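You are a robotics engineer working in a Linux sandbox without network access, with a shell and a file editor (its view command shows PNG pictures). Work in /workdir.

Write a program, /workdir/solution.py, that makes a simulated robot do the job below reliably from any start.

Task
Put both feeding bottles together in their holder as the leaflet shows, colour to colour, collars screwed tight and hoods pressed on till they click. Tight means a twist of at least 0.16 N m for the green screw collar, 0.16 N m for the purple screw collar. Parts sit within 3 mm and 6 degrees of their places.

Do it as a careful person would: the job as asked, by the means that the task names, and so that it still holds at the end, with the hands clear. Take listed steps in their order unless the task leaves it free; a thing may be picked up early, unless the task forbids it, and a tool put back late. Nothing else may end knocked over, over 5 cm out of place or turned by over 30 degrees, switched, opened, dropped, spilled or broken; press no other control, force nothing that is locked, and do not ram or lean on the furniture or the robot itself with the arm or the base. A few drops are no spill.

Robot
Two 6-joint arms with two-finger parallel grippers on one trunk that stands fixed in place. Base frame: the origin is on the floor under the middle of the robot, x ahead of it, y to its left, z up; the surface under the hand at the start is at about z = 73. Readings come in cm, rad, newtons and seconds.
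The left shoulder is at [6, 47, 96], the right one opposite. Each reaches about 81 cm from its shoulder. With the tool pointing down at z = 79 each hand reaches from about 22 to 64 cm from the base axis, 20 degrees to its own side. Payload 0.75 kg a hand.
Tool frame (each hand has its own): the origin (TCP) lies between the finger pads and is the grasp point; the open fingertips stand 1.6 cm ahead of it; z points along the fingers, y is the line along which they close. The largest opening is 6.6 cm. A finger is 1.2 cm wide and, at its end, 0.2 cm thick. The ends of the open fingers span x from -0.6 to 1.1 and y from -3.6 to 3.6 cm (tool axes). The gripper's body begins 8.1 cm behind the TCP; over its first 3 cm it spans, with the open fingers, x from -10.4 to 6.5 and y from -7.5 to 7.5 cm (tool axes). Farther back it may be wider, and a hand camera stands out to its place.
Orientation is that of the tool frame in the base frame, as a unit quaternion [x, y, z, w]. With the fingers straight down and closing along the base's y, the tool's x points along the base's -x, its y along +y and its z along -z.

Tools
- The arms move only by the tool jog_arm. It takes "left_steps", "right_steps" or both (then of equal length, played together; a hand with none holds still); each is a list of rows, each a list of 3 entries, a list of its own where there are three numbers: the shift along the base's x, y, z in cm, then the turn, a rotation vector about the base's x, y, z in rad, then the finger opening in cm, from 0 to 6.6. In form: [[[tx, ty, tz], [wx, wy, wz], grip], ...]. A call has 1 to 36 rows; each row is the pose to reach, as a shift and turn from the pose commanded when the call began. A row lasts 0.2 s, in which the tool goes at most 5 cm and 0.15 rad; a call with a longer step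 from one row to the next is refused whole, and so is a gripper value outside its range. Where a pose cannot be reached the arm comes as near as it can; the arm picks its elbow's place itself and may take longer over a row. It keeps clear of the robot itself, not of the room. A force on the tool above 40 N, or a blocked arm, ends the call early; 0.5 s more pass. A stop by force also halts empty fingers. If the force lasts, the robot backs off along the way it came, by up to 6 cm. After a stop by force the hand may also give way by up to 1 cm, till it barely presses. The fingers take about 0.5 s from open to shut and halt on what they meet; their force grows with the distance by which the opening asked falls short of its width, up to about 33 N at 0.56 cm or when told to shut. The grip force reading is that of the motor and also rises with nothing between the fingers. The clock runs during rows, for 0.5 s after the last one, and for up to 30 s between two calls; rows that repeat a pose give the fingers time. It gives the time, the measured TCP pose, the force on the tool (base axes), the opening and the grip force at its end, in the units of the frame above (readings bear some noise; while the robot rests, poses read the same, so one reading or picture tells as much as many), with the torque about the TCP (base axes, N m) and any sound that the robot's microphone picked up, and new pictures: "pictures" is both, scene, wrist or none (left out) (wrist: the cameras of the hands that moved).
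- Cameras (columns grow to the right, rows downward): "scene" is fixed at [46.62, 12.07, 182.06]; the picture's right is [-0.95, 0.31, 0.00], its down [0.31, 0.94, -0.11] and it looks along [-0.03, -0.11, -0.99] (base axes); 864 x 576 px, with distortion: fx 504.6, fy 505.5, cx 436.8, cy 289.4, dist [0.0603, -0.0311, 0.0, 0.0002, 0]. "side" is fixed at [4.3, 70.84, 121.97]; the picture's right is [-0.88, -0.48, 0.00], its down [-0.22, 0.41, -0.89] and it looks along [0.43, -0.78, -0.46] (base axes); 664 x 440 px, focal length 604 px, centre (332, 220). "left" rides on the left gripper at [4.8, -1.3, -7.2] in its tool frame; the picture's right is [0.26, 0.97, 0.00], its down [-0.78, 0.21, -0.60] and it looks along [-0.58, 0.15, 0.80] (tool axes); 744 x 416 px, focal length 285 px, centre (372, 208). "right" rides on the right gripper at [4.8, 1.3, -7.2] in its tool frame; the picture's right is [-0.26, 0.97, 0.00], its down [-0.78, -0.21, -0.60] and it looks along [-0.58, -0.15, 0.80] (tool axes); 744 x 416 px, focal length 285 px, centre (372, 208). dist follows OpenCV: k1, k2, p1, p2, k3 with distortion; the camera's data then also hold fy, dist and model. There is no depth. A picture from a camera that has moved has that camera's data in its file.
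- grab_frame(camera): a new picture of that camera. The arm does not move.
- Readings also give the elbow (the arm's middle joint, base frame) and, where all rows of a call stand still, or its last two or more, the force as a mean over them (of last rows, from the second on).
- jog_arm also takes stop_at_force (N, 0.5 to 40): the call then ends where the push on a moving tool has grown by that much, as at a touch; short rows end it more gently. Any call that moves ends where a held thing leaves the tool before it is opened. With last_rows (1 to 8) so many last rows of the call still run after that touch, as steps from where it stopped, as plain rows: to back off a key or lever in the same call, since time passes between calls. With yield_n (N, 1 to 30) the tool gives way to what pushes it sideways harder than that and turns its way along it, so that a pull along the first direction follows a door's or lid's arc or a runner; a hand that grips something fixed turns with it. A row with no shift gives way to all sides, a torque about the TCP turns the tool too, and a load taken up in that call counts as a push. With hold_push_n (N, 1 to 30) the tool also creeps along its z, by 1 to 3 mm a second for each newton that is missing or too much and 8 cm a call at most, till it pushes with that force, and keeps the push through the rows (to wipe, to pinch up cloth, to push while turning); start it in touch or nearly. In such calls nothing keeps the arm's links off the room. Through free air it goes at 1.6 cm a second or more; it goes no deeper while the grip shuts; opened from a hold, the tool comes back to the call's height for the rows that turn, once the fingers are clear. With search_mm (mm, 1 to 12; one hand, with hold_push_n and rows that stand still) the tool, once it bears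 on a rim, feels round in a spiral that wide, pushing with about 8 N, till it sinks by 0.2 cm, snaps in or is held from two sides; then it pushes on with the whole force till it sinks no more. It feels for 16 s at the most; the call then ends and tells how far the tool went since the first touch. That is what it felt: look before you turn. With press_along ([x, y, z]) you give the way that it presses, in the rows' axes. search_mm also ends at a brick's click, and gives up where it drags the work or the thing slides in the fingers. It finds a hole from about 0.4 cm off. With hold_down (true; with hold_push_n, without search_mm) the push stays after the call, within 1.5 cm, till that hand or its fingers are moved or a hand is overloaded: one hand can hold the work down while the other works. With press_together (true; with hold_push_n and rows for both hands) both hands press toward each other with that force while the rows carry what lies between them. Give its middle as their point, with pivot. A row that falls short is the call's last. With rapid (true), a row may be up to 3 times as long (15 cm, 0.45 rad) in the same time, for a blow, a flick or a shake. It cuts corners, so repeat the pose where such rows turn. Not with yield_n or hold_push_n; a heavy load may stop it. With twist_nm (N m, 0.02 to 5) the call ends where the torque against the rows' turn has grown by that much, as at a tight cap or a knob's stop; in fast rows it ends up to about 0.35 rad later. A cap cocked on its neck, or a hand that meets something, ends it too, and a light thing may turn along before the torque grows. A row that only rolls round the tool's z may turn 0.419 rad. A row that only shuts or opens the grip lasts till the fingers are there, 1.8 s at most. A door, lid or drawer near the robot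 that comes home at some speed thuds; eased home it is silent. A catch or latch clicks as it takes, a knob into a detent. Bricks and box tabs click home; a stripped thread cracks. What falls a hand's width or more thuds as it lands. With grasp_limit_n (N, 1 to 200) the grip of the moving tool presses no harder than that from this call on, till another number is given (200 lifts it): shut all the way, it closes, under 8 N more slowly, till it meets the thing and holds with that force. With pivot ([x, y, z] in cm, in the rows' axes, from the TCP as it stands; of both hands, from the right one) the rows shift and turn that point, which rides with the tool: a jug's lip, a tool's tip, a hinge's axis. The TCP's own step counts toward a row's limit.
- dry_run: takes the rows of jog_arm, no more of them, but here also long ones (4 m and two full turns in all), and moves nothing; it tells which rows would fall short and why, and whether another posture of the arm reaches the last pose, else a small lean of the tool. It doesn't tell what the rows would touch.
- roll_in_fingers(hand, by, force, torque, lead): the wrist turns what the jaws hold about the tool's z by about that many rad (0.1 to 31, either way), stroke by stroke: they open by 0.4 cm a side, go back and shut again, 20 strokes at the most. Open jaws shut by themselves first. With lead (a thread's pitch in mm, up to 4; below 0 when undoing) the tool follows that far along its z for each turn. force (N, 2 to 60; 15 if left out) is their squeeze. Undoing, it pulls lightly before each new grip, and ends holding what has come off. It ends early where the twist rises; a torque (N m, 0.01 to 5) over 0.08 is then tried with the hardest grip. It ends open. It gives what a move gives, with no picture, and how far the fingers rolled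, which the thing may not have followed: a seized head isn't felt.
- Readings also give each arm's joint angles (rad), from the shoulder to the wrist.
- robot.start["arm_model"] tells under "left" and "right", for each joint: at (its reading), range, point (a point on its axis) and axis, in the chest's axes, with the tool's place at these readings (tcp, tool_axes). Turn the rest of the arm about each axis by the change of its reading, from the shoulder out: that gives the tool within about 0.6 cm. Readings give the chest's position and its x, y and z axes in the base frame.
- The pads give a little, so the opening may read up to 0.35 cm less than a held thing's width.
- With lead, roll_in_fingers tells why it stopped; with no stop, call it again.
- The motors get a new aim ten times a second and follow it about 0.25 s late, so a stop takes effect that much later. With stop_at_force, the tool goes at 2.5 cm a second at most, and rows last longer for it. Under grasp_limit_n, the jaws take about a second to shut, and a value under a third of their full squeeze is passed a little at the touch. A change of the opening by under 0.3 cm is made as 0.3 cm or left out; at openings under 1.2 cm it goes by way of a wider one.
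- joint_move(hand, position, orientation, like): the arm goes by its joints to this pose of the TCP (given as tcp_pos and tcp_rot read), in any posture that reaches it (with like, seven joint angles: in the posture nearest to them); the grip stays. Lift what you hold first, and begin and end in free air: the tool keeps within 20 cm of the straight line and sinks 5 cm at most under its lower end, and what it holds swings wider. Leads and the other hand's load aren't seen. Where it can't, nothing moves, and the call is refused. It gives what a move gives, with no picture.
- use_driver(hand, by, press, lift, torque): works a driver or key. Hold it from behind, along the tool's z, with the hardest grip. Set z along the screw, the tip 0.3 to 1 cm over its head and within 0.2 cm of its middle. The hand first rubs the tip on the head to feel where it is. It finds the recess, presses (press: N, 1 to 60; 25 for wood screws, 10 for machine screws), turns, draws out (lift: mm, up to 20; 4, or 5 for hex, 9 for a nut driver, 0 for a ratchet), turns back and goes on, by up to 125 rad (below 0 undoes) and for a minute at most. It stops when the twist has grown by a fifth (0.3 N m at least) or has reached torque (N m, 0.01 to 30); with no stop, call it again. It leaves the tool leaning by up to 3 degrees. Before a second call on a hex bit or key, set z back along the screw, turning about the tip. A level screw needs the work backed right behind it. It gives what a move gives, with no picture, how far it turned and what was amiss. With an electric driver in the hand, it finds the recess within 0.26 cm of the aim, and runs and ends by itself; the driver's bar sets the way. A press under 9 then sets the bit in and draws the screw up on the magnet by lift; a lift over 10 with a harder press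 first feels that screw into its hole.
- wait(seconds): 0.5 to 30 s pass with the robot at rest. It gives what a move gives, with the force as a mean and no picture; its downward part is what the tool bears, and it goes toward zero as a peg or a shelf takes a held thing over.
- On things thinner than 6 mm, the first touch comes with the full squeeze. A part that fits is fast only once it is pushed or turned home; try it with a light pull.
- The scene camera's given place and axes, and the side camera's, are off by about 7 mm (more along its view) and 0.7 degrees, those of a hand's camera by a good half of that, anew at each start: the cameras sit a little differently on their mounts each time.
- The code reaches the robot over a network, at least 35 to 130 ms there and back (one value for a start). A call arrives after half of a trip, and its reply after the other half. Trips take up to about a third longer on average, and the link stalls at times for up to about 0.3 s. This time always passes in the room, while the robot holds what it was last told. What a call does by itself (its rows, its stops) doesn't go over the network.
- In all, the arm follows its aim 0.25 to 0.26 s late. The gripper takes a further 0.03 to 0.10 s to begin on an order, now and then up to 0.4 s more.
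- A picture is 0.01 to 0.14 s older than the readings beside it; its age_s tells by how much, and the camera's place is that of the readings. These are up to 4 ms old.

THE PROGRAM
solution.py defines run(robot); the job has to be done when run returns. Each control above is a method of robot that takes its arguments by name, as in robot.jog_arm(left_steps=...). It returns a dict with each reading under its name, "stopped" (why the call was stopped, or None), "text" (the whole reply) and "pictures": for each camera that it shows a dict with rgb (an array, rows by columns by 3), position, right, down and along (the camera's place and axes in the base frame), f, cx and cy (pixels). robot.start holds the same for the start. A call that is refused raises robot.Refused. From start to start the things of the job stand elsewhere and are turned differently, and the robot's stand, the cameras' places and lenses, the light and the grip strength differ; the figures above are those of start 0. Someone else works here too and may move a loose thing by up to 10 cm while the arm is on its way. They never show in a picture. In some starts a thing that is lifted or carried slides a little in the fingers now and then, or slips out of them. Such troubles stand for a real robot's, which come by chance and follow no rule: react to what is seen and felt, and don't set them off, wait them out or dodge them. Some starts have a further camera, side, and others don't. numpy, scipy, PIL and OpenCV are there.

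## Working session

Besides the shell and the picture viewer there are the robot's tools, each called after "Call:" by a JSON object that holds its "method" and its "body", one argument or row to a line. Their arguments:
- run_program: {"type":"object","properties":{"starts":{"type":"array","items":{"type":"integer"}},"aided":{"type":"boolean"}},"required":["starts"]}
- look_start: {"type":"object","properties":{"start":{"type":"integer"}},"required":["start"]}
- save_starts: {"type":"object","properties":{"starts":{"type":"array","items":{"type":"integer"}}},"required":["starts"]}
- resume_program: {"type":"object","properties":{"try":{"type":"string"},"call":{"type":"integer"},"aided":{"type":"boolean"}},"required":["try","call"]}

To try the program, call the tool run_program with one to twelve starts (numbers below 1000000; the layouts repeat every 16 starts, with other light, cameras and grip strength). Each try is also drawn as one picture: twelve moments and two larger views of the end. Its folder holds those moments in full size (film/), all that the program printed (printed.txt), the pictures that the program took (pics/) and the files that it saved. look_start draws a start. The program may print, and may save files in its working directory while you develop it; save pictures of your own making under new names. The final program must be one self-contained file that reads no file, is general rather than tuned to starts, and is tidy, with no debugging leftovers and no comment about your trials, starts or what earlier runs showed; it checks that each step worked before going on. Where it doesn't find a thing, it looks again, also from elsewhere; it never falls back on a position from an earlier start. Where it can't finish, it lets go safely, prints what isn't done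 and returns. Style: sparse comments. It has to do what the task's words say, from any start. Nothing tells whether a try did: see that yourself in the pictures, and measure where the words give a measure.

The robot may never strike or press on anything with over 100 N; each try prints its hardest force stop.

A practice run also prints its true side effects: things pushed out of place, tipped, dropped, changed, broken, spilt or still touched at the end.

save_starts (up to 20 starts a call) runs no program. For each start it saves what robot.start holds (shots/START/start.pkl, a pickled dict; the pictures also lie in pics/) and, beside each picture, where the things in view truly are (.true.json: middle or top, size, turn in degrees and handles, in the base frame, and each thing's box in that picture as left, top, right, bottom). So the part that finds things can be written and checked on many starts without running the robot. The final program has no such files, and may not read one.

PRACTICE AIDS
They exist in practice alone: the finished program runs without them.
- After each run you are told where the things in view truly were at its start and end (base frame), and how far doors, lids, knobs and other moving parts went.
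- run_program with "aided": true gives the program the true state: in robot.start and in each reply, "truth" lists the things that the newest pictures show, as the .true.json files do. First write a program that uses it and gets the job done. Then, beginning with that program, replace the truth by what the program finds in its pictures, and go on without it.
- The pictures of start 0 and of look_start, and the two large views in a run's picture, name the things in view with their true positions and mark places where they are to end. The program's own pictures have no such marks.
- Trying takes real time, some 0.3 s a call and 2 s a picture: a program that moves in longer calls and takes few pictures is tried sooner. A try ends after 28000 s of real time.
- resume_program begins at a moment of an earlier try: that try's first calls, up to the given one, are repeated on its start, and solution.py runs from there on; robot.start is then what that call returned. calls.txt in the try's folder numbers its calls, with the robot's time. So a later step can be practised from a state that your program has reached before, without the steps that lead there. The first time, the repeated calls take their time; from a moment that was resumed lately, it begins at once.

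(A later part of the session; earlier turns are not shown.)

Call:
{"method": "run_program", "body": {
  "starts": [100,101,102,103,105,106],
  "aided": true
}}

```text
start 100: the program ran to its end; ended at 1068 s after 663 calls; force stops 0; side effects: none; picture: runs/037_start100/film.png
truly, at the start (base frame, cm): twin bottle holder middle [45.3, -6.0, 74.8], turned -120.0 degrees; green banded bottle middle [58.8, 22.1, 79.2], turned 15.0 degrees; blue vent tube middle [60.5, 16.1, 78.2], turned -82.0 degrees; amber teat middle [46.8, 17.0, 75.8], turned 124.0 degrees; purple banded bottle middle [68.0, -46.5, 75.5], turned -101.0 degrees; blue vent tube middle [56.7, -29.8, 78.2], turned -111.0 degrees; amber teat middle [41.7, -21.1, 75.0], turned 169.0 degrees; green screw collar middle [58.7, 33.4, 74.8], turned 10.0 degrees; green teat hood middle [43.6, 26.5, 75.9], turned -62.0 degrees; purple screw collar middle [40.0, -34.8, 75.1], turned 107.0 degrees; purple teat hood middle [48.6, -43.7, 75.9], turned 150.0 degrees; purple bottle board middle [50.0, -38.5, 74.9], turned -97.0 degrees; green bottle board middle [53.7, 21.2, 74.9], turned -82.0 degrees
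truly, at the end (base frame, cm): twin bottle holder middle [45.5, -8.8, 74.8], turned -60.0 degrees; green banded bottle middle [43.1, -4.6, 79.5], turned -18.0 degrees; blue vent tube middle [43.1, -4.6, 82.1], turned -133.0 degrees; amber teat middle [43.1, -4.7, 87.2], turned 24.0 degrees; purple banded bottle middle [47.8, -13.0, 79.5], turned -69.0 degrees; blue vent tube middle [47.9, -12.9, 82.1], turned -91.0 degrees; amber teat middle [47.9, -13.0, 87.2], turned -175.0 degrees; green screw collar middle [43.1, -4.6, 85.0], turned 64.0 degrees; green teat hood middle [43.1, -4.6, 88.0], turned 175.0 degrees; purple screw collar middle [47.8, -13.0, 85.0], turned 66.0 degrees; purple teat hood middle [47.8, -13.0, 88.0], turned 180.0 degrees; purple bottle board middle [50.0, -38.5, 74.9], turned -97.0 degrees

start 101: the program ran to its end; ended at 880 s after 550 calls; force stops 0; side effects: none; picture: runs/037_start101/film.png
truly, at the start (base frame, cm): twin bottle holder middle [53.1, -10.4, 74.8], turned 118.0 degrees; green banded bottle middle [59.9, 23.7, 79.2], turned -141.0 degrees; blue vent tube middle [56.8, 32.7, 77.4], turned 110.0 degrees; amber teat middle [50.1, 30.8, 75.8], turned 162.0 degrees; purple banded bottle middle [61.0, -44.9, 79.2], turned 136.0 degrees; blue vent tube middle [39.4, -25.9, 77.4], turned 104.0 degrees; amber teat middle [53.5, -30.7, 75.8], turned 96.0 degrees; green screw collar middle [46.1, 19.0, 75.1], turned 2.0 degrees; green teat hood middle [63.6, 33.7, 75.6], turned 81.0 degrees; purple screw collar middle [51.8, -45.3, 75.1], turned -70.0 degrees; purple teat hood middle [70.5, -39.9, 75.1], turned -157.0 degrees; purple bottle board middle [54.5, -36.0, 74.9], turned -90.0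 degrees; green bottle board middle [53.5, 22.0, 74.9], turned -90.0 degrees
truly, at the end (base frame, cm): twin bottle holder middle [42.7, -8.6, 74.8], turned -82.0 degrees; green banded bottle middle [42.1, -3.8, 79.5], turned -115.0 degrees; blue vent tube middle [42.1, -3.8, 82.1], turned 158.0 degrees; amber teat middle [42.1, -3.8, 87.2], turned -99.0 degrees; purple banded bottle middle [43.4, -13.4, 79.5], turned 164.0 degrees; blue vent tube middle [43.3, -13.3, 82.1], turned 97.0 degrees; amber teat middle [43.3, -13.4, 87.2], turned 103.0 degrees; green screw collar middle [42.1, -3.8, 85.0], turned 159.0 degrees; green teat hood middle [42.1, -3.8, 88.0], turned 29.0 degrees; purple screw collar middle [43.4, -13.4, 85.0], turned 140.0 degrees; purple teat hood middle [43.4, -13.4, 88.0], turned -97.0 degrees

start 102: the program ran to its end; ended at 890 s after 543 calls; force stops 0; side effects: none; picture: runs/037_start102/film.png
truly, at the start (base frame, cm): twin bottle holder middle [41.2, -19.8, 74.8], turned -18.0 degrees; green banded bottle middle [54.5, 22.0, 79.2], turned -90.0 degrees; blue vent tube middle [56.9, 30.3, 77.4], turned 0.0 degrees; amber teat middle [47.4, 17.8, 75.8], turned -96.0 degrees; purple banded bottle middle [58.2, -37.7, 79.2], turned -113.0 degrees; blue vent tube middle [40.4, -32.2, 78.2], turned 156.0 degrees; amber teat middle [56.1, -55.8, 75.0], turned 105.0 degrees; green screw collar middle [41.8, 28.5, 74.8], turned -134.0 degrees; green teat hood middle [34.7, 16.1, 75.1], turned -79.0 degrees; purple screw collar middle [44.5, -47.4, 75.1], turned 7.0 degrees; purple teat hood middle [35.0, -44.2, 75.1], turned -80.0 degrees; green bottle board middle [48.5, 17.0, 74.9], turned -90.0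 degrees; purple bottle board middle [50.2, -40.7, 74.9], turned -89.0 degrees
truly, at the end (base frame, cm): twin bottle holder middle [41.3, -6.3, 74.8], turned -58.0 degrees; green banded bottle middle [38.8, -2.2, 79.5], turned 34.0 degrees; blue vent tube middle [38.7, -2.2, 82.1], turned 110.0 degrees; amber teat middle [38.7, -2.2, 87.2], turned 15.0 degrees; purple banded bottle middle [43.9, -10.4, 79.5], turned -80.0 degrees; blue vent tube middle [44.0, -10.4, 82.1], turned 146.0 degrees; amber teat middle [44.0, -10.3, 87.2], turned 137.0 degrees; green screw collar middle [38.8, -2.2, 85.0], turned 57.0 degrees; green teat hood middle [38.8, -2.2, 88.0], turned -136.0 degrees; purple screw collar middle [43.9, -10.4, 85.0], turned 178.0 degrees; purple teat hood middle [43.9, -10.4, 87.9], turned 88.0 degrees; purple bottle board middle [50.2, -40.7, 74.9], turned -89.0 degrees

start 103: the program ran to its end; ended at 908 s after 568 calls; force stops 0; side effects: none; picture: runs/037_start103/film.png
truly, at the start (base frame, cm): twin bottle holder middle [50.6, -10.2, 74.8], turned -92.0 degrees; green banded bottle middle [58.1, 13.3, 79.2], turned -92.0 degrees; blue vent tube middle [38.4, 30.7, 77.4], turned 96.0 degrees; amber teat middle [54.3, 20.8, 75.8], turned 8.0 degrees; purple banded bottle middle [54.7, -49.2, 79.2], turned 85.0 degrees; blue vent tube middle [55.6, -31.4, 78.2], turned 40.0 degrees; amber teat middle [33.5, -26.5, 75.0], turned 142.0 degrees; green screw collar middle [37.1, 14.1, 74.8], turned -14.0 degrees; green teat hood middle [52.0, 31.1, 75.1], turned -134.0 degrees; purple screw collar middle [65.9, -45.6, 74.3], turned -141.0 degrees; purple teat hood middle [34.4, -37.1, 75.1], turned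 -41.0 degrees; purple bottle board middle [49.5, -41.0, 74.9], turned -90.0 degrees; green bottle board middle [49.3, 15.1, 74.9], turned -94.0 degrees; feeding bottle leaflet middle [77.7, -9.2, 86.3], turned -75.0 degrees
truly, at the end (base frame, cm): twin bottle holder middle [41.6, -7.1, 74.8], turned -62.0 degrees; green banded bottle middle [39.3, -2.9, 79.5], turned -154.0 degrees; blue vent tube middle [39.4, -2.9, 82.1], turned -156.0 degrees; amber teat middle [39.4, -2.9, 87.2], turned -67.0 degrees; purple banded bottle middle [43.8, -11.3, 79.5], turned 70.0 degrees; blue vent tube middle [43.7, -11.2, 82.1], turned 1.0 degrees; amber teat middle [43.7, -11.2, 87.2], turned 79.0 degrees; green screw collar middle [39.3, -2.9, 85.0], turned -118.0 degrees; green teat hood middle [39.3, -2.9, 88.0], turned 119.0 degrees; purple screw collar middle [43.8, -11.3, 85.0], turned 12.0 degrees; purple teat hood middle [43.8, -11.3, 88.0], turned 95.0 degrees; purple bottle board middle [49.5, -41.0, 74.9], turned -90.0 degrees

start 105: the program ran to its end; ended at 978 s after 583 calls; force stops 0; side effects: none; picture: runs/037_start105/film.png
truly, at the start (base frame, cm): twin bottle holder middle [36.2, -1.9, 74.8], turned 17.0 degrees; green banded bottle middle [37.1, 50.8, 78.4], turned 84.0 degrees; blue vent tube middle [45.0, 34.0, 78.2], turned 11.0 degrees; amber teat middle [34.1, 31.9, 75.8], turned -120.0 degrees; purple banded bottle middle [61.9, -17.2, 78.4], turned 123.0 degrees; blue vent tube middle [42.8, -35.7, 77.4], turned -165.0 degrees; amber teat middle [29.1, -13.4, 75.0], turned 137.0 degrees; green screw collar middle [30.2, 39.1, 74.9], turned -53.0 degrees; green teat hood middle [47.2, 50.6, 75.1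], turned 43.0 degrees; purple screw collar middle [59.0, -29.2, 74.3], turned 5.0 degrees; purple teat hood middle [29.3, -31.5, 75.1], turned -67.0 degrees; green bottle board middle [40.0, 33.0, 74.9], turned -120.0 degrees; purple bottle board middle [44.5, -21.0, 74.9], turned -90.0 degrees
truly, at the end (base frame, cm): twin bottle holder middle [39.3, 1.2, 74.8], turned -84.0 degrees; green banded bottle middle [38.9, 6.0, 79.5], turned 131.0 degrees; blue vent tube middle [38.9, 6.1, 82.1], turned 132.0 degrees; amber teat middle [38.9, 6.1, 87.2], turned -80.0 degrees; purple banded bottle middle [39.8, -3.5, 79.5], turned -86.0 degrees; blue vent tube middle [39.9, -3.4, 82.1], turned -19.0 degrees; amber teat middle [39.9, -3.4, 87.2], turned -162.0 degrees; green screw collar middle [38.9, 6.0, 85.0], turned 120.0 degrees; green teat hood middle [38.9, 6.0, 87.9], turned -28.0 degrees; purple screw collar middle [39.8, -3.5, 85.0], turned 3.0 degrees; purple teat hood middle [39.8, -3.5, 88.0], turned -135.0 degrees; green bottle board middle [40.0, 33.0, 74.9], turned -120.0 degrees

start 106: the program ran to its end; ended at 1038 s after 624 calls; force stops 0; side effects: none; picture: runs/037_start106/film.png
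truly, at the start (base frame, cm): twin bottle holder middle [44.6, -8.6, 74.8], turned 80.0 degrees; green banded bottle middle [50.7, 41.2, 78.4], turned 44.0 degrees; blue vent tube middle [50.1, 32.9, 78.2], turned -105.0 degrees; amber teat middle [37.9, 20.5, 75.8], turned -113.0 degrees; purple banded bottle middle [62.6, -39.4, 75.5], turned -83.0 degrees; blue vent tube middle [47.5, -23.4, 78.2], turned -25.0 degrees; amber teat middle [27.4, -22.4, 75.0], turned 155.0 degrees; green screw collar middle [37.8, 41.3, 74.3], turned -172.0 degrees; green teat hood middle [30.8, 27.1, 75.6], turned -96.0 degrees; purple screw collar middle [32.6, -35.4, 75.1], turned -161.0 degrees; purple teat hood middle [48.0, -35.4, 75.9], turned 132.0 degrees; purple bottle board middle [43.4, -31.3, 74.9], turned -88.0 degrees; green bottle board middle [43.5, 27.0, 74.9], turned -90.0 degrees
truly, at the end (base frame, cm): twin bottle holder middle [41.7, -4.0, 74.8], turned -40.0 degrees; green banded bottle middle [38.0, -1.0, 79.5], turned 74.0 degrees; blue vent tube middle [38.0, -1.1, 82.1], turned -88.0 degrees; amber teat middle [38.0, -1.1, 87.2], turned -157.0 degrees; purple banded bottle middle [45.4, -7.1, 79.5], turned 5.0 degrees; blue vent tube middle [45.4, -7.1, 82.1], turned -18.0 degrees; amber teat middle [45.4, -7.0, 87.2], turned 78.0 degrees; green screw collar middle [38.0, -1.0, 85.0], turned -99.0 degrees; green teat hood middle [38.0, -1.0, 88.0], turned -30.0 degrees; purple screw collar middle [45.4, -7.1, 85.0], turned -76.0 degrees; purple teat hood middle [45.4, -7.1, 88.0], turned 167.0 degrees; purple bottle board middle [43.4, -31.3, 74.9], turned -88.0 degrees; green bottle board middle [43.5, 27.0, 74.9], turned -90.0 degrees
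```

```bash
cd /workdir && python3 dev/sum.py 037 | head -150; wc -l src/*
```

```text
== 037_start100 screwed [538, 540] snaps 2 domes 0 
  663 END cpu 103.894406376 robot time 1067.7 
== 037_start101 screwed [541, 539] snaps 2 domes 0 
  550 END cpu 92.866760416 robot time 880.2 
== 037_start102 screwed [536, 554] snaps 2 domes 0 
  543 END cpu 85.58660294100001 robot time 889.9 
== 037_start103 screwed [533, 537] snaps 2 domes 0 
  65 !green bottle was not where hand went | 245 ADOPT atea 0.2cm 12deg | 568 END cpu 103.54736626500001 robot time 907.7 
== 037_start105 screwed [555, 541] snaps 2 domes 0 
  59 > find gbot | 297 ADOPT gcol 9.0cm 149deg | 583 END cpu 96.011232467 robot time 977.7 
== 037_start106 screwed [542, 534] snaps 2 domes 0 
  624 END cpu 94.57162020999999 robot time 1037.8 
   90 src/1_geom.py
  168 src/2_shapes.py
  219 src/3_vision.py
  202 src/4_arm.py
  278 src/5_world.py
  203 src/6_plan.py
  497 src/7_job.py
 1657 total
```

```bash
cd /workdir; cat dev/build.sh; cat src/1_geom.py src/2_shapes.py src/3_vision.py
```

```text
#!/bin/bash
cd /workdir; cat src/[0-9]*.py > solution.py
[ "$1" = debug ] && cat dev/debug.py >> solution.py
python3 -m py_compile solution.py && rm -rf __pycache__ && wc -l solution.py
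"""Assemble two feeding bottles in their holder.

The scene camera finds the parts. The hand cameras fit their outlines, and one Kalman filter
turns these fits into the parts' poses and the true geometry of both arms. Lengths are in cm.
"""
from collections import namedtuple
from functools import cache

import cv2
import numpy as np
from scipy.spatial.transform import Rotation

TABLE = 73.0
X, Y, Z = np.eye(3)


class Trouble(Exception):
    """A step went wrong and may be tried again."""


# ---------------------------------------------------------------- geometry

def norm(v):
    return np.linalg.norm(v, axis=-1)


def unit(v):
    return v / (norm(v)[..., None] + 1e-12)


def turn(axis, angle):
    angle = np.asarray(angle, float)
    i, j = (axis + 1) % 3, (axis + 2) % 3
    R = np.zeros(angle.shape + (3, 3))
    R[..., axis, axis] = 1
    R[..., i, i] = R[..., j, j] = np.cos(angle)
    R[..., j, i], R[..., i, j] = np.sin(angle), -np.sin(angle)
    return R


def rot(vector):
    return Rotation.from_rotvec(vector).as_matrix()


def rotvec(R):
    return Rotation.from_matrix(R).as_rotvec()


def pose(R=np.eye(3), p=np.zeros(3)):
    T = np.zeros(np.broadcast_shapes(np.shape(R)[:-2], np.shape(p)[:-1]) + (4, 4))
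    T[..., :3, :3], T[..., :3, 3], T[..., 3, 3] = R, p, 1
    return T


def shift(p):
    return pose(p=np.asarray(p, float))


def lift(height):
    return shift(np.multiply.outer(height, Z))


def inverse(T):
    R = np.swapaxes(T[..., :3, :3], -1, -2)
    return pose(R, -(R @ T[..., :3, 3:])[..., 0])


def apply(T, points):
    return np.atleast_2d(points) @ np.swapaxes(T[..., :3, :3], -1, -2) + T[..., None, :3, 3]


def from_twist(x):
    return pose(rot(x[..., 3:]), x[..., :3])


def to_twist(T):
    return np.concatenate([T[..., :3, 3], rotvec(T[..., :3, :3])], -1)


def difference(A, B):
    return np.concatenate([A[..., :3, 3] - B[..., :3, 3], rotvec((A @ inverse(B))[..., :3, :3])], -1)


def tilt_of(T):
    return np.arccos(np.clip(T[..., 2, 2], -1, 1))


def grid(*axes):
    return [a.ravel() for a in np.meshgrid(*axes, indexing='ij')]


# ---------------------------------------------------------------- shapes

OUTER, INNER, BAND = range(3)
AROUND = (np.arange(64) + 0.5) * 2 * np.pi / 64


class Lathe:
    """A turned shape. Its (radius, height) profile runs from the underside up the outside."""

    def __init__(self, profile, creases=(), bands=()):
        self.profile = np.array(profile, float)
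        self.edges = np.diff(self.profile, axis=0)
        self.normals = unit(self.edges[:, ::-1] * [1, -1])
        self.convex = (self.normals[:-1] * self.edges[1:]).sum(1) < 0
        self.creased = np.isin(np.arange(1, len(self.edges)), creases)
        self.bands = np.reshape(bands, (-1, 3))
        self.radius, self.low, self.high = self.profile[:, 0].max(), self.profile[:, 1].min(), self.profile[:, 1].max()
        counts = np.ceil(norm(self.edges) / 0.2).astype(int)
        self.owner = np.repeat(np.arange(len(counts)), counts)
        share = np.concatenate([(np.arange(n) + 0.5) / n for n in counts])
        self.samples = self.profile[self.owner] + share[:, None] * self.edges[self.owner]
        self.spacing = (norm(self.edges) / counts)[self.owner]

    def blocks(self, points, rays, near=0.0):
        (r, z), (dr, dz) = self.profile[:-1].T, self.edges.T
        dz = np.where(abs(dz) < 1e-3, 1e-3, dz)
        a0, a1 = r + dr / dz * (points[:, 2:] - z), dr / dz * rays[:, 2:]
        a = (rays[:, :2] ** 2).sum(1)[:, None] - a1 ** 2 + 1e-12
        b = (points[:, :2] * rays[:, :2]).sum(1)[:, None] - a0 * a1
        gap = b * b - a * ((points[:, :2] ** 2).sum(1)[:, None] - a0 ** 2)
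        t = (np.multiply.outer([1, -1], np.sqrt(np.maximum(gap, 0))) - b) / a
        along = (points[:, 2:] + t * rays[:, 2:] - z) / dz
        return ((gap > 0) & (t > near) & (along >= 0) & (along <= 1)).any((0, 2))

    def outline(self, eye):
        """Edge points seen from the eye, the stretch of edge at each, outward normals and roles."""
        def table(*columns):
            return np.stack(np.broadcast_arrays(*columns), 1)

        away, arc = norm(eye[:2]) + 1e-9, AROUND[1] - AROUND[0]
        level = (self.normals * (self.profile[:-1] - [0, eye[2]])).sum(1)
        facing = self.normals[:, :1] * away * np.cos(AROUND) > level[:, None]
        crease = facing[:-1] & facing[1:] & self.creased[:, None]
        i, k = np.nonzero((facing[:-1] != facing[1:]) & self.convex[:, None] | crease)
        rows = [table(*self.profile[i + 1].T, AROUND[k], *unit(self.normals[i] + self.normals[i + 1]).T,
                      0, 0, self.profile[i + 1, 0] * arc, crease[i, k] * INNER)]
        grazing = (level / np.maximum(self.normals[:, 0] * away, 1e-9))[self.owner]
        m = abs(grazing) < 1
        for side in (1, -1):
            rows.append(table(*self.samples[m].T, side * np.arccos(grazing[m]), *self.normals[self.owner[m]].T,
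                              *(unit(self.edges[self.owner[m]]).T * self.spacing[m]), 0, OUTER))
        for r, z, up in self.bands:
            rows.append(table(r + 0.03, z, AROUND[away * np.cos(AROUND) > 1.5 * r], 0.02, up, 0, 0, r * arc, BAND))
        r, z, angle, nr, nz, tr, tz, ta, roles = np.concatenate(rows).T
        R = turn(2, angle + np.arctan2(eye[1], eye[0]))
        points, normals, tangents = ((R @ table(*v)[..., None])[..., 0] for v in ((r, 0, z), (nr, 0, nz), (tr, ta, tz)))
        rays = unit(eye - points)
        roles[(roles == OUTER) & self.blocks(points + 0.07 * normals, -rays)] = INNER
        seen = ~self.blocks(points + 0.02 * normals, rays)
        return points[seen], tangents[seen], normals[seen], roles[seen]

    def distance(self, points):
        r, z = norm(points[..., :2]), points[..., 2]
        beyond = np.stack([r - self.radius, np.maximum(self.low - z, z - self.high)], -1)
        return norm(np.maximum(beyond, 0)) + np.minimum(beyond.max(-1), 0)

    def skin(self):
        z, angle = grid(np.linspace(self.low, self.high, 4), AROUND[::8])
        return np.c_[self.radius * np.cos(angle), self.radius * np.sin(angle), z]


class Slab:
    """A flat block. Edges that face the eye show at the height front, the others at its top."""

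    def __init__(self, length, width, high, front, low=0.0):
        self.half, self.low, self.high, self.front = np.array([length, width, 0]) / 2, low, high, front
        self.radius = norm(self.half)
        self.normals = np.repeat([X, Y, -X, -Y], 40, axis=0)
        self.tangents = np.cross(Z, self.normals) * (2 * self.half - 1) / 40
        self.points = self.normals * self.half + self.tangents * np.tile(np.arange(40) - 19.5, 4)[:, None]

    def blocks(self, points, rays, near=0.0):
        t = (self.high - points[:, 2]) / (rays[:, 2] + 1e-9)
        return (t > near + 0.5) & (abs(points + t[:, None] * rays) < self.half)[:, :2].all(1)

    def outline(self, eye):
        heights = np.where((self.normals * (eye - self.points)).sum(1) > 0, self.front, self.high)
        return self.points + heights[:, None] * Z, self.tangents, self.normals, np.full(160, OUTER)

    def distance(self, points):
        beyond = abs(points - Z * (self.low + self.high) / 2) - self.half - Z * (self.high - self.low) / 2
        return norm(np.maximum(beyond, 0)) + np.minimum(beyond.max(-1), 0)

    def skin(self):
        return np.r_[self.points[::4] + self.low * Z, self.points[2::4] + self.high * Z]


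SHAPES = {
    'bottle': Lathe([(0, 0), (2.45, 0.05), (2.5, 8.37), (2.04, 9.16), (1.97, 10.8), (1.72, 10.8), (1.66, 9.2),
                     (2.45, 8.3), (2.45, 0.2), (0, 0.2)], creases=(4, 8),
                    bands=[(2.5, 0.36, -1), (2.5, 1.13, 1), (2.5, 7.15, -1), (2.5, 8.15, 1)]),
    'vent': Lathe([(0, 0), (0.41, 0), (0.41, 6.6), (1.47, 6.6), (1.62, 7.2), (1.95, 7.2), (1.95, 7.45), (0.58, 7.45),
                   (0.58, 8.8), (0, 8.8)], creases=(8,)),
    'teat': Lathe([(0, 0), (1.925, 0), (1.925, 0.22), (1.48, 0.22), (1.42, 1.44), (1.185, 1.94), (0.81, 2.25), (0.54, 2.44),
                   (0.61, 3.33), (0.51, 3.76), (0.28, 3.94), (0, 4)]),
    'collar': Lathe([(1.55, 2.0), (2.1, 2.0), (2.1, 0), (2.51, 0), (2.52, 1.96), (2.05, 1.96), (2.05, 2.52), (1.85, 2.65),
                     (1.55, 2.65), (1.55, 2.0)], creases=(2, 8)),
    'hood': Lathe([(0, 4), (1.4, 3.7), (2.15, 1.9), (2.15, 0), (2.47, 0), (2.48, 2.09), (1.54, 3.93), (0.92, 4.24),
                   (0, 4.27)], creases=(3, 5, 6)),
    'ring': Lathe([(0, 1), (3.1, 1), (3.1, 3.5), (2.85, 3.5), (2.58, 3.22), (2.58, 1), (0, 1)], creases=(5,)),
    'peg': Lathe([(0, 0.8), (1, 0.8), (1, 3.8), (0.5, 3.8), (0.5, 1), (0, 1)]),
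    'plate': Slab(18.95, 8.47, 0.9, 0.45),
    'board': Slab(20, 21, 0.71, 0.25),
    'card': Slab(29.7, 42, 0, 0, low=-0.3),
    'prop': Slab(19.3, 42, 6, 0),
    'stand': Slab(45, 130, 85, 0),
}
RINGS = {'green': -4.8 * X, 'purple': 4.8 * X}
CARD = pose(turn(1, -1.08), [7.0, 0, 13.3])
RESTS = {'bottle': (0, 90, 180), 'vent': (0, 78), 'teat': (0, 111), 'collar': (0, 90, 180), 'hood': (0, 90, 114, 180)}
SEEDS = {'leaflet': (['white'], 13, 9), 'holder': (['green', 'purple', 'white'], 2, 4), 'board': (['bamboo'], 0.8, 6),
         'bottle': (['white'], 5, 2), 'vent': ([None], 6, 1.5), 'teat': ([None], 2, 1.2), 'collar': ([None], 2, 1.8),
         'hood': ([None], 2, 1.8)}
LOOSE = {'part': np.array([1, 1, 0.5, 0.15, 0.15, 0.15]), 'leaflet': np.array([5, 5, 0.2, 0.02, 0.02, 0.2]),
         'holder': np.array([2, 2, 0.02, 0.002, 0.002, 0.2]), 'board': np.array([2, 2, 0.02, 0.002, 0.002, 0.2])}

Piece = namedtuple('Piece', 'shape colour offset')


class Thing:
    """A rigid thing made of pieces. T is its pose; None while its place is unknown."""

    def __init__(self, kind, colour, pieces=None):
        self.kind, self.colour = kind, colour
        self.pieces = pieces or [Piece(SHAPES[kind], colour, pose())]
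        self.middle = apply(self.pieces[0].offset, Z * self.pieces[0].shape.high * (0.8 if kind == 'vent' else 0.5))[0]
        self.size = min(self.pieces[0].shape.radius, 8)
        self.T, self.slot = None, None

    def __str__(self):
        return f'{self.colour} {self.kind}'

    def centre(self, T=None):
        return apply(self.T if T is None else T, self.middle)[..., 0, :]

    def moved(self, T, twist):
        centre = self.centre(T)
        return shift(centre) @ from_twist(twist) @ shift(-centre) @ T

    def squash(self, direction, share):
        local = direction @ self.T[:3, :3]
        self.pieces[0] = self.pieces[0]._replace(offset=pose(np.eye(3) - (1 - share) * np.outer(local, local)))

    def underside(self, T):
        r, z = self.pieces[0].shape.profile.T
        return T[2, 3] + (z * T[2, 2] - r * norm(T[:2, 2])).min()

    def resting(self, point, tilt, yaw, ground):
        T = pose(turn(2, yaw) @ turn(1, tilt))
        return shift([*(point - self.centre(T))[:2], ground - (self.underside(T) if self.kind in RESTS else 0)]) @ T

    def distance(self, points):
        return np.min([piece.shape.distance(apply(inverse(self.T @ piece.offset), points)) for piece in self.pieces], 0)

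    def skin(self):
        return np.concatenate([apply(piece.offset, piece.shape.skin()) for piece in self.pieces])


# ---------------------------------------------------------------- pictures

HUES = {'blue': (-0.5, 0.27), 'purple': (0.2, 0.4)}
WOOD = np.float32([0.26, -0.3])
CELL = 0.5
PLAN = np.stack(np.meshgrid(np.arange(15, 110, CELL), np.arange(-85, 85, CELL), [0], indexing='ij'), -1)[:, :, 0]

Outline = namedtuple('Outline', 'points pixels normals roles colours margins faint share')
Fit = namedtuple('Fit', 'T twist weight pull score share')


def ramp(values, low, high):
    return np.clip((values - low) / (high - low), 0, 1).astype(np.float32)


def camera_pose(picture):
    axes = np.array([picture[name] for name in ('right', 'down', 'along')]).T
    return pose(Rotation.from_matrix(axes).as_matrix(), picture['position'])


class View:
    """A picture with a map for each colour. Colours are judged against the table's wood."""

    def __init__(self, picture, balances, learn):
        rgb = picture['rgb']
        self.focal = np.array([picture['f'], picture.get('fy', picture['f'])])
        self.centre = np.array([picture['cx'], picture['cy']]) - 0.5
        self.size = np.array(rgb.shape[1::-1])
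        if picture.get('dist') is not None:
            K = np.r_[np.c_[np.diag(self.focal), self.centre], [Z]]
            maps = cv2.initUndistortRectifyMap(K, np.array(picture['dist'], float), None, K, rgb.shape[1::-1], cv2.CV_32FC1)
            rgb = cv2.remap(rgb, *maps, cv2.INTER_CUBIC, borderMode=cv2.BORDER_REPLICATE)
        self.T = camera_pose(picture)
        self.image = cv2.GaussianBlur(rgb.astype(np.float32), (0, 0), 0.6)
        logs = np.log(cv2.GaussianBlur(self.image, (0, 0), 0.7) + 6)
        chroma, light = logs[..., ::2] - logs[..., 1:2], self.image.max(2)
        if learn or not balances:
            brown = (chroma[..., 0] > 0.12) & (chroma[..., 1] < -0.1) & (light > 50)
            brown &= chroma.sum(2) > np.percentile(chroma.sum(2)[brown], 80) - 0.07
            balances.append([*np.median(chroma[brown], 0), np.median(light[brown])])
        *wood, level = np.median(balances, 0)
        self.image /= level
        chroma, self.light = chroma + WOOD - np.float32(wood), light / level
        strength, self.yellow = norm(chroma), -chroma.sum(2)
        warm = ramp(chroma[..., 0], 0.05, 0.13) * ramp(self.light, 0.35, 0.5)
        rising = (np.indices(self.size).T - self.centre) / self.focal @ self.T[2, :2] + self.T[2, 2]
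        # Above the table's skyline any brown may be a teat in the shade.
        aloft = ramp(rising, -0.3, -0.15) * ramp(chroma @ WOOD, 0.05, 0.1) * ramp(self.light, 0.2, 0.35)
        self.maps = {'white': ramp(strength, 0.28, 0.14) * ramp(self.light, 0.55, 0.75),
                     'wood': ramp(chroma @ WOOD, 0.09, 0.13) * warm,
                     'bamboo': ramp(self.yellow, 0.07, 0.13) * warm,
                     'amber': np.maximum(ramp(self.yellow, 0.05, 0.28) ** 2 * warm, aloft)}
        self.maps['green'] = (ramp(chroma @ np.float32([-1, -0.45]), 0.07, 0.24) * ramp(chroma[..., 1], 0.05, -0.05)
                              * ramp(self.light, 0.15, 0.3))
        for name, hue in HUES.items():
            hue = np.float32(hue)
            match = (chroma @ hue - 0.8 * abs(chroma @ (hue[::-1] * [1, -1]))) / (hue @ hue)
            self.maps[name] = ramp(match, 0.1, 0.4) * ramp(self.light, 0.15, 0.3)
        dark = cv2.morphologyEx(np.uint8((self.light < 0.55) & (strength < 0.2) | (self.light < 0.12)), cv2.MORPH_OPEN,
                                np.ones((3, 3)))
        labels = cv2.connectedComponents(dark)[1]
        border = np.unique(np.r_[labels[2], labels[-3], labels[:, 2], labels[:, -3]])
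        self.robot = cv2.dilate(np.float32(np.isin(labels, border[border > 0])), np.ones((5, 5)))

    def project(self, points):
        local = (points - self.T[:3, 3]) @ self.T[:3, :3]
        return local[..., :2] / np.maximum(local[..., 2:], 0.1) * self.focal + self.centre

    def inside(self, pixels):
        return ((pixels > 3) & (pixels < self.size - 4)).all(-1)

    def from_above(self, image, height):
        pixels = self.project(PLAN + height * Z)
        return self.sample(image, pixels) * self.inside(pixels)

    def covered(self, things):
        mask = np.zeros_like(self.light)
        for thing in things:
            for piece in thing.pieces:
                points = apply(thing.T @ piece.offset, piece.shape.skin())
                points = points[(points - self.T[:3, 3]) @ self.T[:3, 2] > 2]
                if len(points) > 2:
                    cv2.fillConvexPoly(mask, cv2.convexHull(np.int32(self.project(points).round())), 1)
        return cv2.dilate(mask, np.ones((3, 3)))

    def scale(self, point):
        return self.focal[0] / max((point - self.T[:3, 3]) @ self.T[:3, 2], 1)

    def gradient(self, points, normals, centre):
        """How far points move along normals in the picture for a twist about the centre."""
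        local = (points - self.T[:3, 3]) @ self.T[:3, :3]
        flat = normals * self.focal / local[:, 2:]
        g = np.c_[flat, -(flat * local[:, :2]).sum(1) / local[:, 2]] @ self.T[:3, :3].T
        return np.c_[g, np.cross(points - centre, g)]

    @staticmethod
    def sample(image, pixels):
        return cv2.remap(image, np.float32(pixels), None, cv2.INTER_LINEAR, borderMode=cv2.BORDER_REPLICATE)

    def outline(self, thing, T, others, fingers=True):
        eye, parts, total = self.T[:3, 3], [], 1e-6
        solids = [(piece.shape, at @ piece.offset) for owner, at in [(thing, T)] + [(o, o.T) for o in others]
                  for piece in owner.pieces]
        for index, piece in enumerate(thing.pieces):
            if piece.colour is None:
                continue
            M = solids[index][1]
            points, tangents, normals, roles = piece.shape.outline(apply(inverse(M), eye)[0])
            pixels, ahead, outside = self.project(apply(M, np.array([points, points + tangents, points + 0.01 * normals])))
            spacing = 6 if isinstance(piece.shape, Slab) else 2.5
            keep = np.diff(np.floor(np.cumsum(np.minimum(norm(ahead - pixels) / spacing, 1))), prepend=0) > 0
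            total += keep.sum()
            keep &= self.inside(pixels)
            if fingers and keep.any():
                keep &= self.sample(self.robot, pixels[None])[0] < 0.5
            points, normals = apply(M, points), unit((ahead - pixels)[:, ::-1] * [1, -1])
            normals *= np.sign((normals * (outside - pixels)).sum(1))[:, None]
            rays = unit(eye - points)
            for other, (shape, at) in enumerate(solids):
                middle = apply(at, Z * shape.high / 2)[0]
                near = keep & (norm(np.cross(middle - points, rays)) < shape.radius + shape.high / 2)
                if other != index and near.any():
                    keep[near] = ~shape.blocks(apply(inverse(at), points[near]), rays[near] @ at[:3, :3], 0.1)
            colours = np.where((roles != BAND) & (piece.shape is SHAPES['bottle']), 'white', piece.colour)
            margins = np.full(len(points), max(1.5, 0.09 * piece.shape.radius * self.scale(M[:3, 3])))
            faint = np.full(len(points), piece.shape in (SHAPES['teat'], SHAPES['hood']))
            parts.append([a[keep] for a in (points, pixels, normals, roles, colours, margins, faint)])
        columns = [np.concatenate(column) for column in zip(*parts)]
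        return Outline(*columns, len(columns[0]) / total)

    def coloured(self, outline, pixels):
        values = np.zeros(pixels.shape[:2], np.float32)
        for colour in set(outline.colours):
            rows = outline.colours == colour
            values[rows] = self.sample(self.maps[colour], pixels[rows])
        return values

    def edges(self, outline, reach):
        """For each outline point, the offset to the best edge within reach and that edge's clearness."""
        offsets = np.arange(-reach - 1, reach + 2)
        lines = outline.pixels[:, None] + np.arange(-reach - 3, reach + 4)[:, None] * outline.normals[:, None]
        across = outline.normals[:, None, ::-1] * [1, -1]
        shades = sum(self.sample(self.image, lines + k * across) for k in (-1, 0, 1)) / 3
        colour = self.coloured(outline, lines)
        within, beyond = colour[:, :-4], colour[:, 4:]
        gate = np.where(outline.roles[:, None] == INNER, 0.6 * np.maximum(within, beyond), np.maximum(within - beyond, 0))
        response = norm(shades[:, 3:-1] - shades[:, 1:-3])
        amber = outline.colours == 'amber'
        response[amber] += 0.3 * np.maximum(colour[amber, 1:-3] - colour[amber, 3:-1], 0)
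        gate[outline.faint] = 2 * np.maximum(gate, 0.4 * within)[outline.faint]
        response *= gate * (1 - self.sample(self.robot, lines[:, 2:-2]))
        best = (np.sqrt(response) * np.exp(-0.5 * (offsets / reach) ** 2))[:, 1:-1].argmax(1) + 1
        a, b, c = (response[np.arange(len(best)), best + k] for k in (-1, 0, 1))
        offset = offsets[best] + np.clip(0.5 * (a - c) / np.minimum(a - 2 * b + c, -1e-6), -0.5, 0.5)
        return offset, ramp(b, 0.02, 0.13) * (b >= np.maximum(a, c))

    def slide(self, outline, spread):
        """The shift of the whole outline that best parts its colour from the surroundings, and how well."""
        reach = np.minimum(3 * np.sqrt(np.diag(spread)) + 1, 120)
        shifts = np.stack(grid(*(np.linspace(-r, r, 2 * int(min(r / 1.5, 20)) + 1) if r > 1.5 else [0] for r in reach)), 1)
        rows = np.flatnonzero(outline.roles != INNER)
        if not len(rows):
            return np.zeros(2), 0
        few = Outline(*(column[rows[::len(rows) // 60 + 1]] for column in outline[:-1]), 1)
        within, beyond = (self.coloured(few, (few.pixels + side * few.margins[:, None] * few.normals)[:, None] + shifts)
                          for side in (-1, 1))
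        far = (shifts @ np.linalg.inv(spread + np.eye(2)) * shifts).sum(1)
        contrast = (within - beyond).mean(0) - 0.008 * far
        return shifts[contrast.argmax()], contrast.max()

    def marks(self, thing, T):
        """From -1 to 1: whether the marks show that tell a part from its look-alikes."""
        if thing.kind == 'bottle':
            outline = self.outline(thing, T, [])
            bands = outline.roles == BAND
            steps = np.array([-0.35, 0.5])[:, None, None] * self.scale(thing.centre(T)) * outline.normals[bands]
            band, beside = self.sample(self.yellow, outline.pixels[bands] + steps).mean(1) if bands.any() else (0, 0)
            return np.clip(8 * (band - beside), -1, 1) * (1 if thing.colour == 'green' else -1)
        if thing.kind not in ('teat', 'collar', 'hood'):
            return 0
        middle = self.project(apply(T, np.c_[0.7 * np.cos(AROUND), 0.7 * np.sin(AROUND), np.full(64, 2.2)]))[None]
        if thing.kind == 'teat':
            return np.clip(4 * self.sample(self.maps['amber'], middle).mean() - 2, -1, 1)
        hole = ramp(self.sample(self.light, middle), 0.5, 0.3).mean()
        end_on = ramp(abs(unit(T[:3, 3] - self.T[:3, 3]) @ T[:3, 2]), 0.6, 0.85)
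        return (2 * hole - 1) * end_on if thing.kind == 'collar' else 1 - 2 * hole

    def merit(self, thing, fit):
        toppled = min(round(tilt_of(fit.T)), 1 if self.scale(fit.T[:3, 3]) > 8 else 2)
        return fit.score * fit.share ** 0.2 + 0.2 * self.marks(thing, fit.T) - 0.05 * toppled

    def fit(self, thing, start, doubt, others, rounds=7):
        """Fit a thing's outline, from a pose with the covariance doubt. None where too little of it shows."""
        centre, twist = thing.centre(start), np.zeros(6)
        scale, outline = self.scale(centre), self.outline(thing, start, others, fingers=False)
        if len(outline.points) < 12:
            return None
        J = self.gradient(np.tile(outline.points.mean(0), (2, 1)), np.eye(2), centre)
        spread = J @ doubt @ J.T
        gain = doubt @ J.T @ np.linalg.inv(spread + np.eye(2))
        if spread.trace() > 8:
            twist = gain @ self.slide(outline, spread)[0]
        rest, J = doubt - gain @ J @ doubt, self.gradient(outline.points, outline.normals, centre)
        widest = np.clip(3 + 2 * np.sqrt((J @ rest * J).sum(1).mean()), 3, 20)
        for reach in np.round(np.geomspace(widest, 2, rounds)).astype(int):
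            T = thing.moved(start, twist)
            outline = self.outline(thing, T, others)
            if len(outline.points) < 12:
                return None
            offset, clear = self.edges(outline, reach)
            weights = 0.5 * clear / (1 + (offset / (0.4 * reach)) ** 2) * np.where(outline.roles == INNER, 0.5, 1)
            J = self.gradient(outline.points, outline.normals, thing.centre(T))
            weight = (J.T * weights) @ J
            pull = (J.T * weights) @ offset + weight @ twist
            twist = np.linalg.solve(np.eye(6) + doubt @ weight, doubt @ pull)
        score = np.mean(clear * np.exp(-0.5 * (offset / (0.7 + 0.025 * scale)) ** 2))
        return Fit(thing.moved(start, twist), twist, weight, pull, score, outline.share)
```

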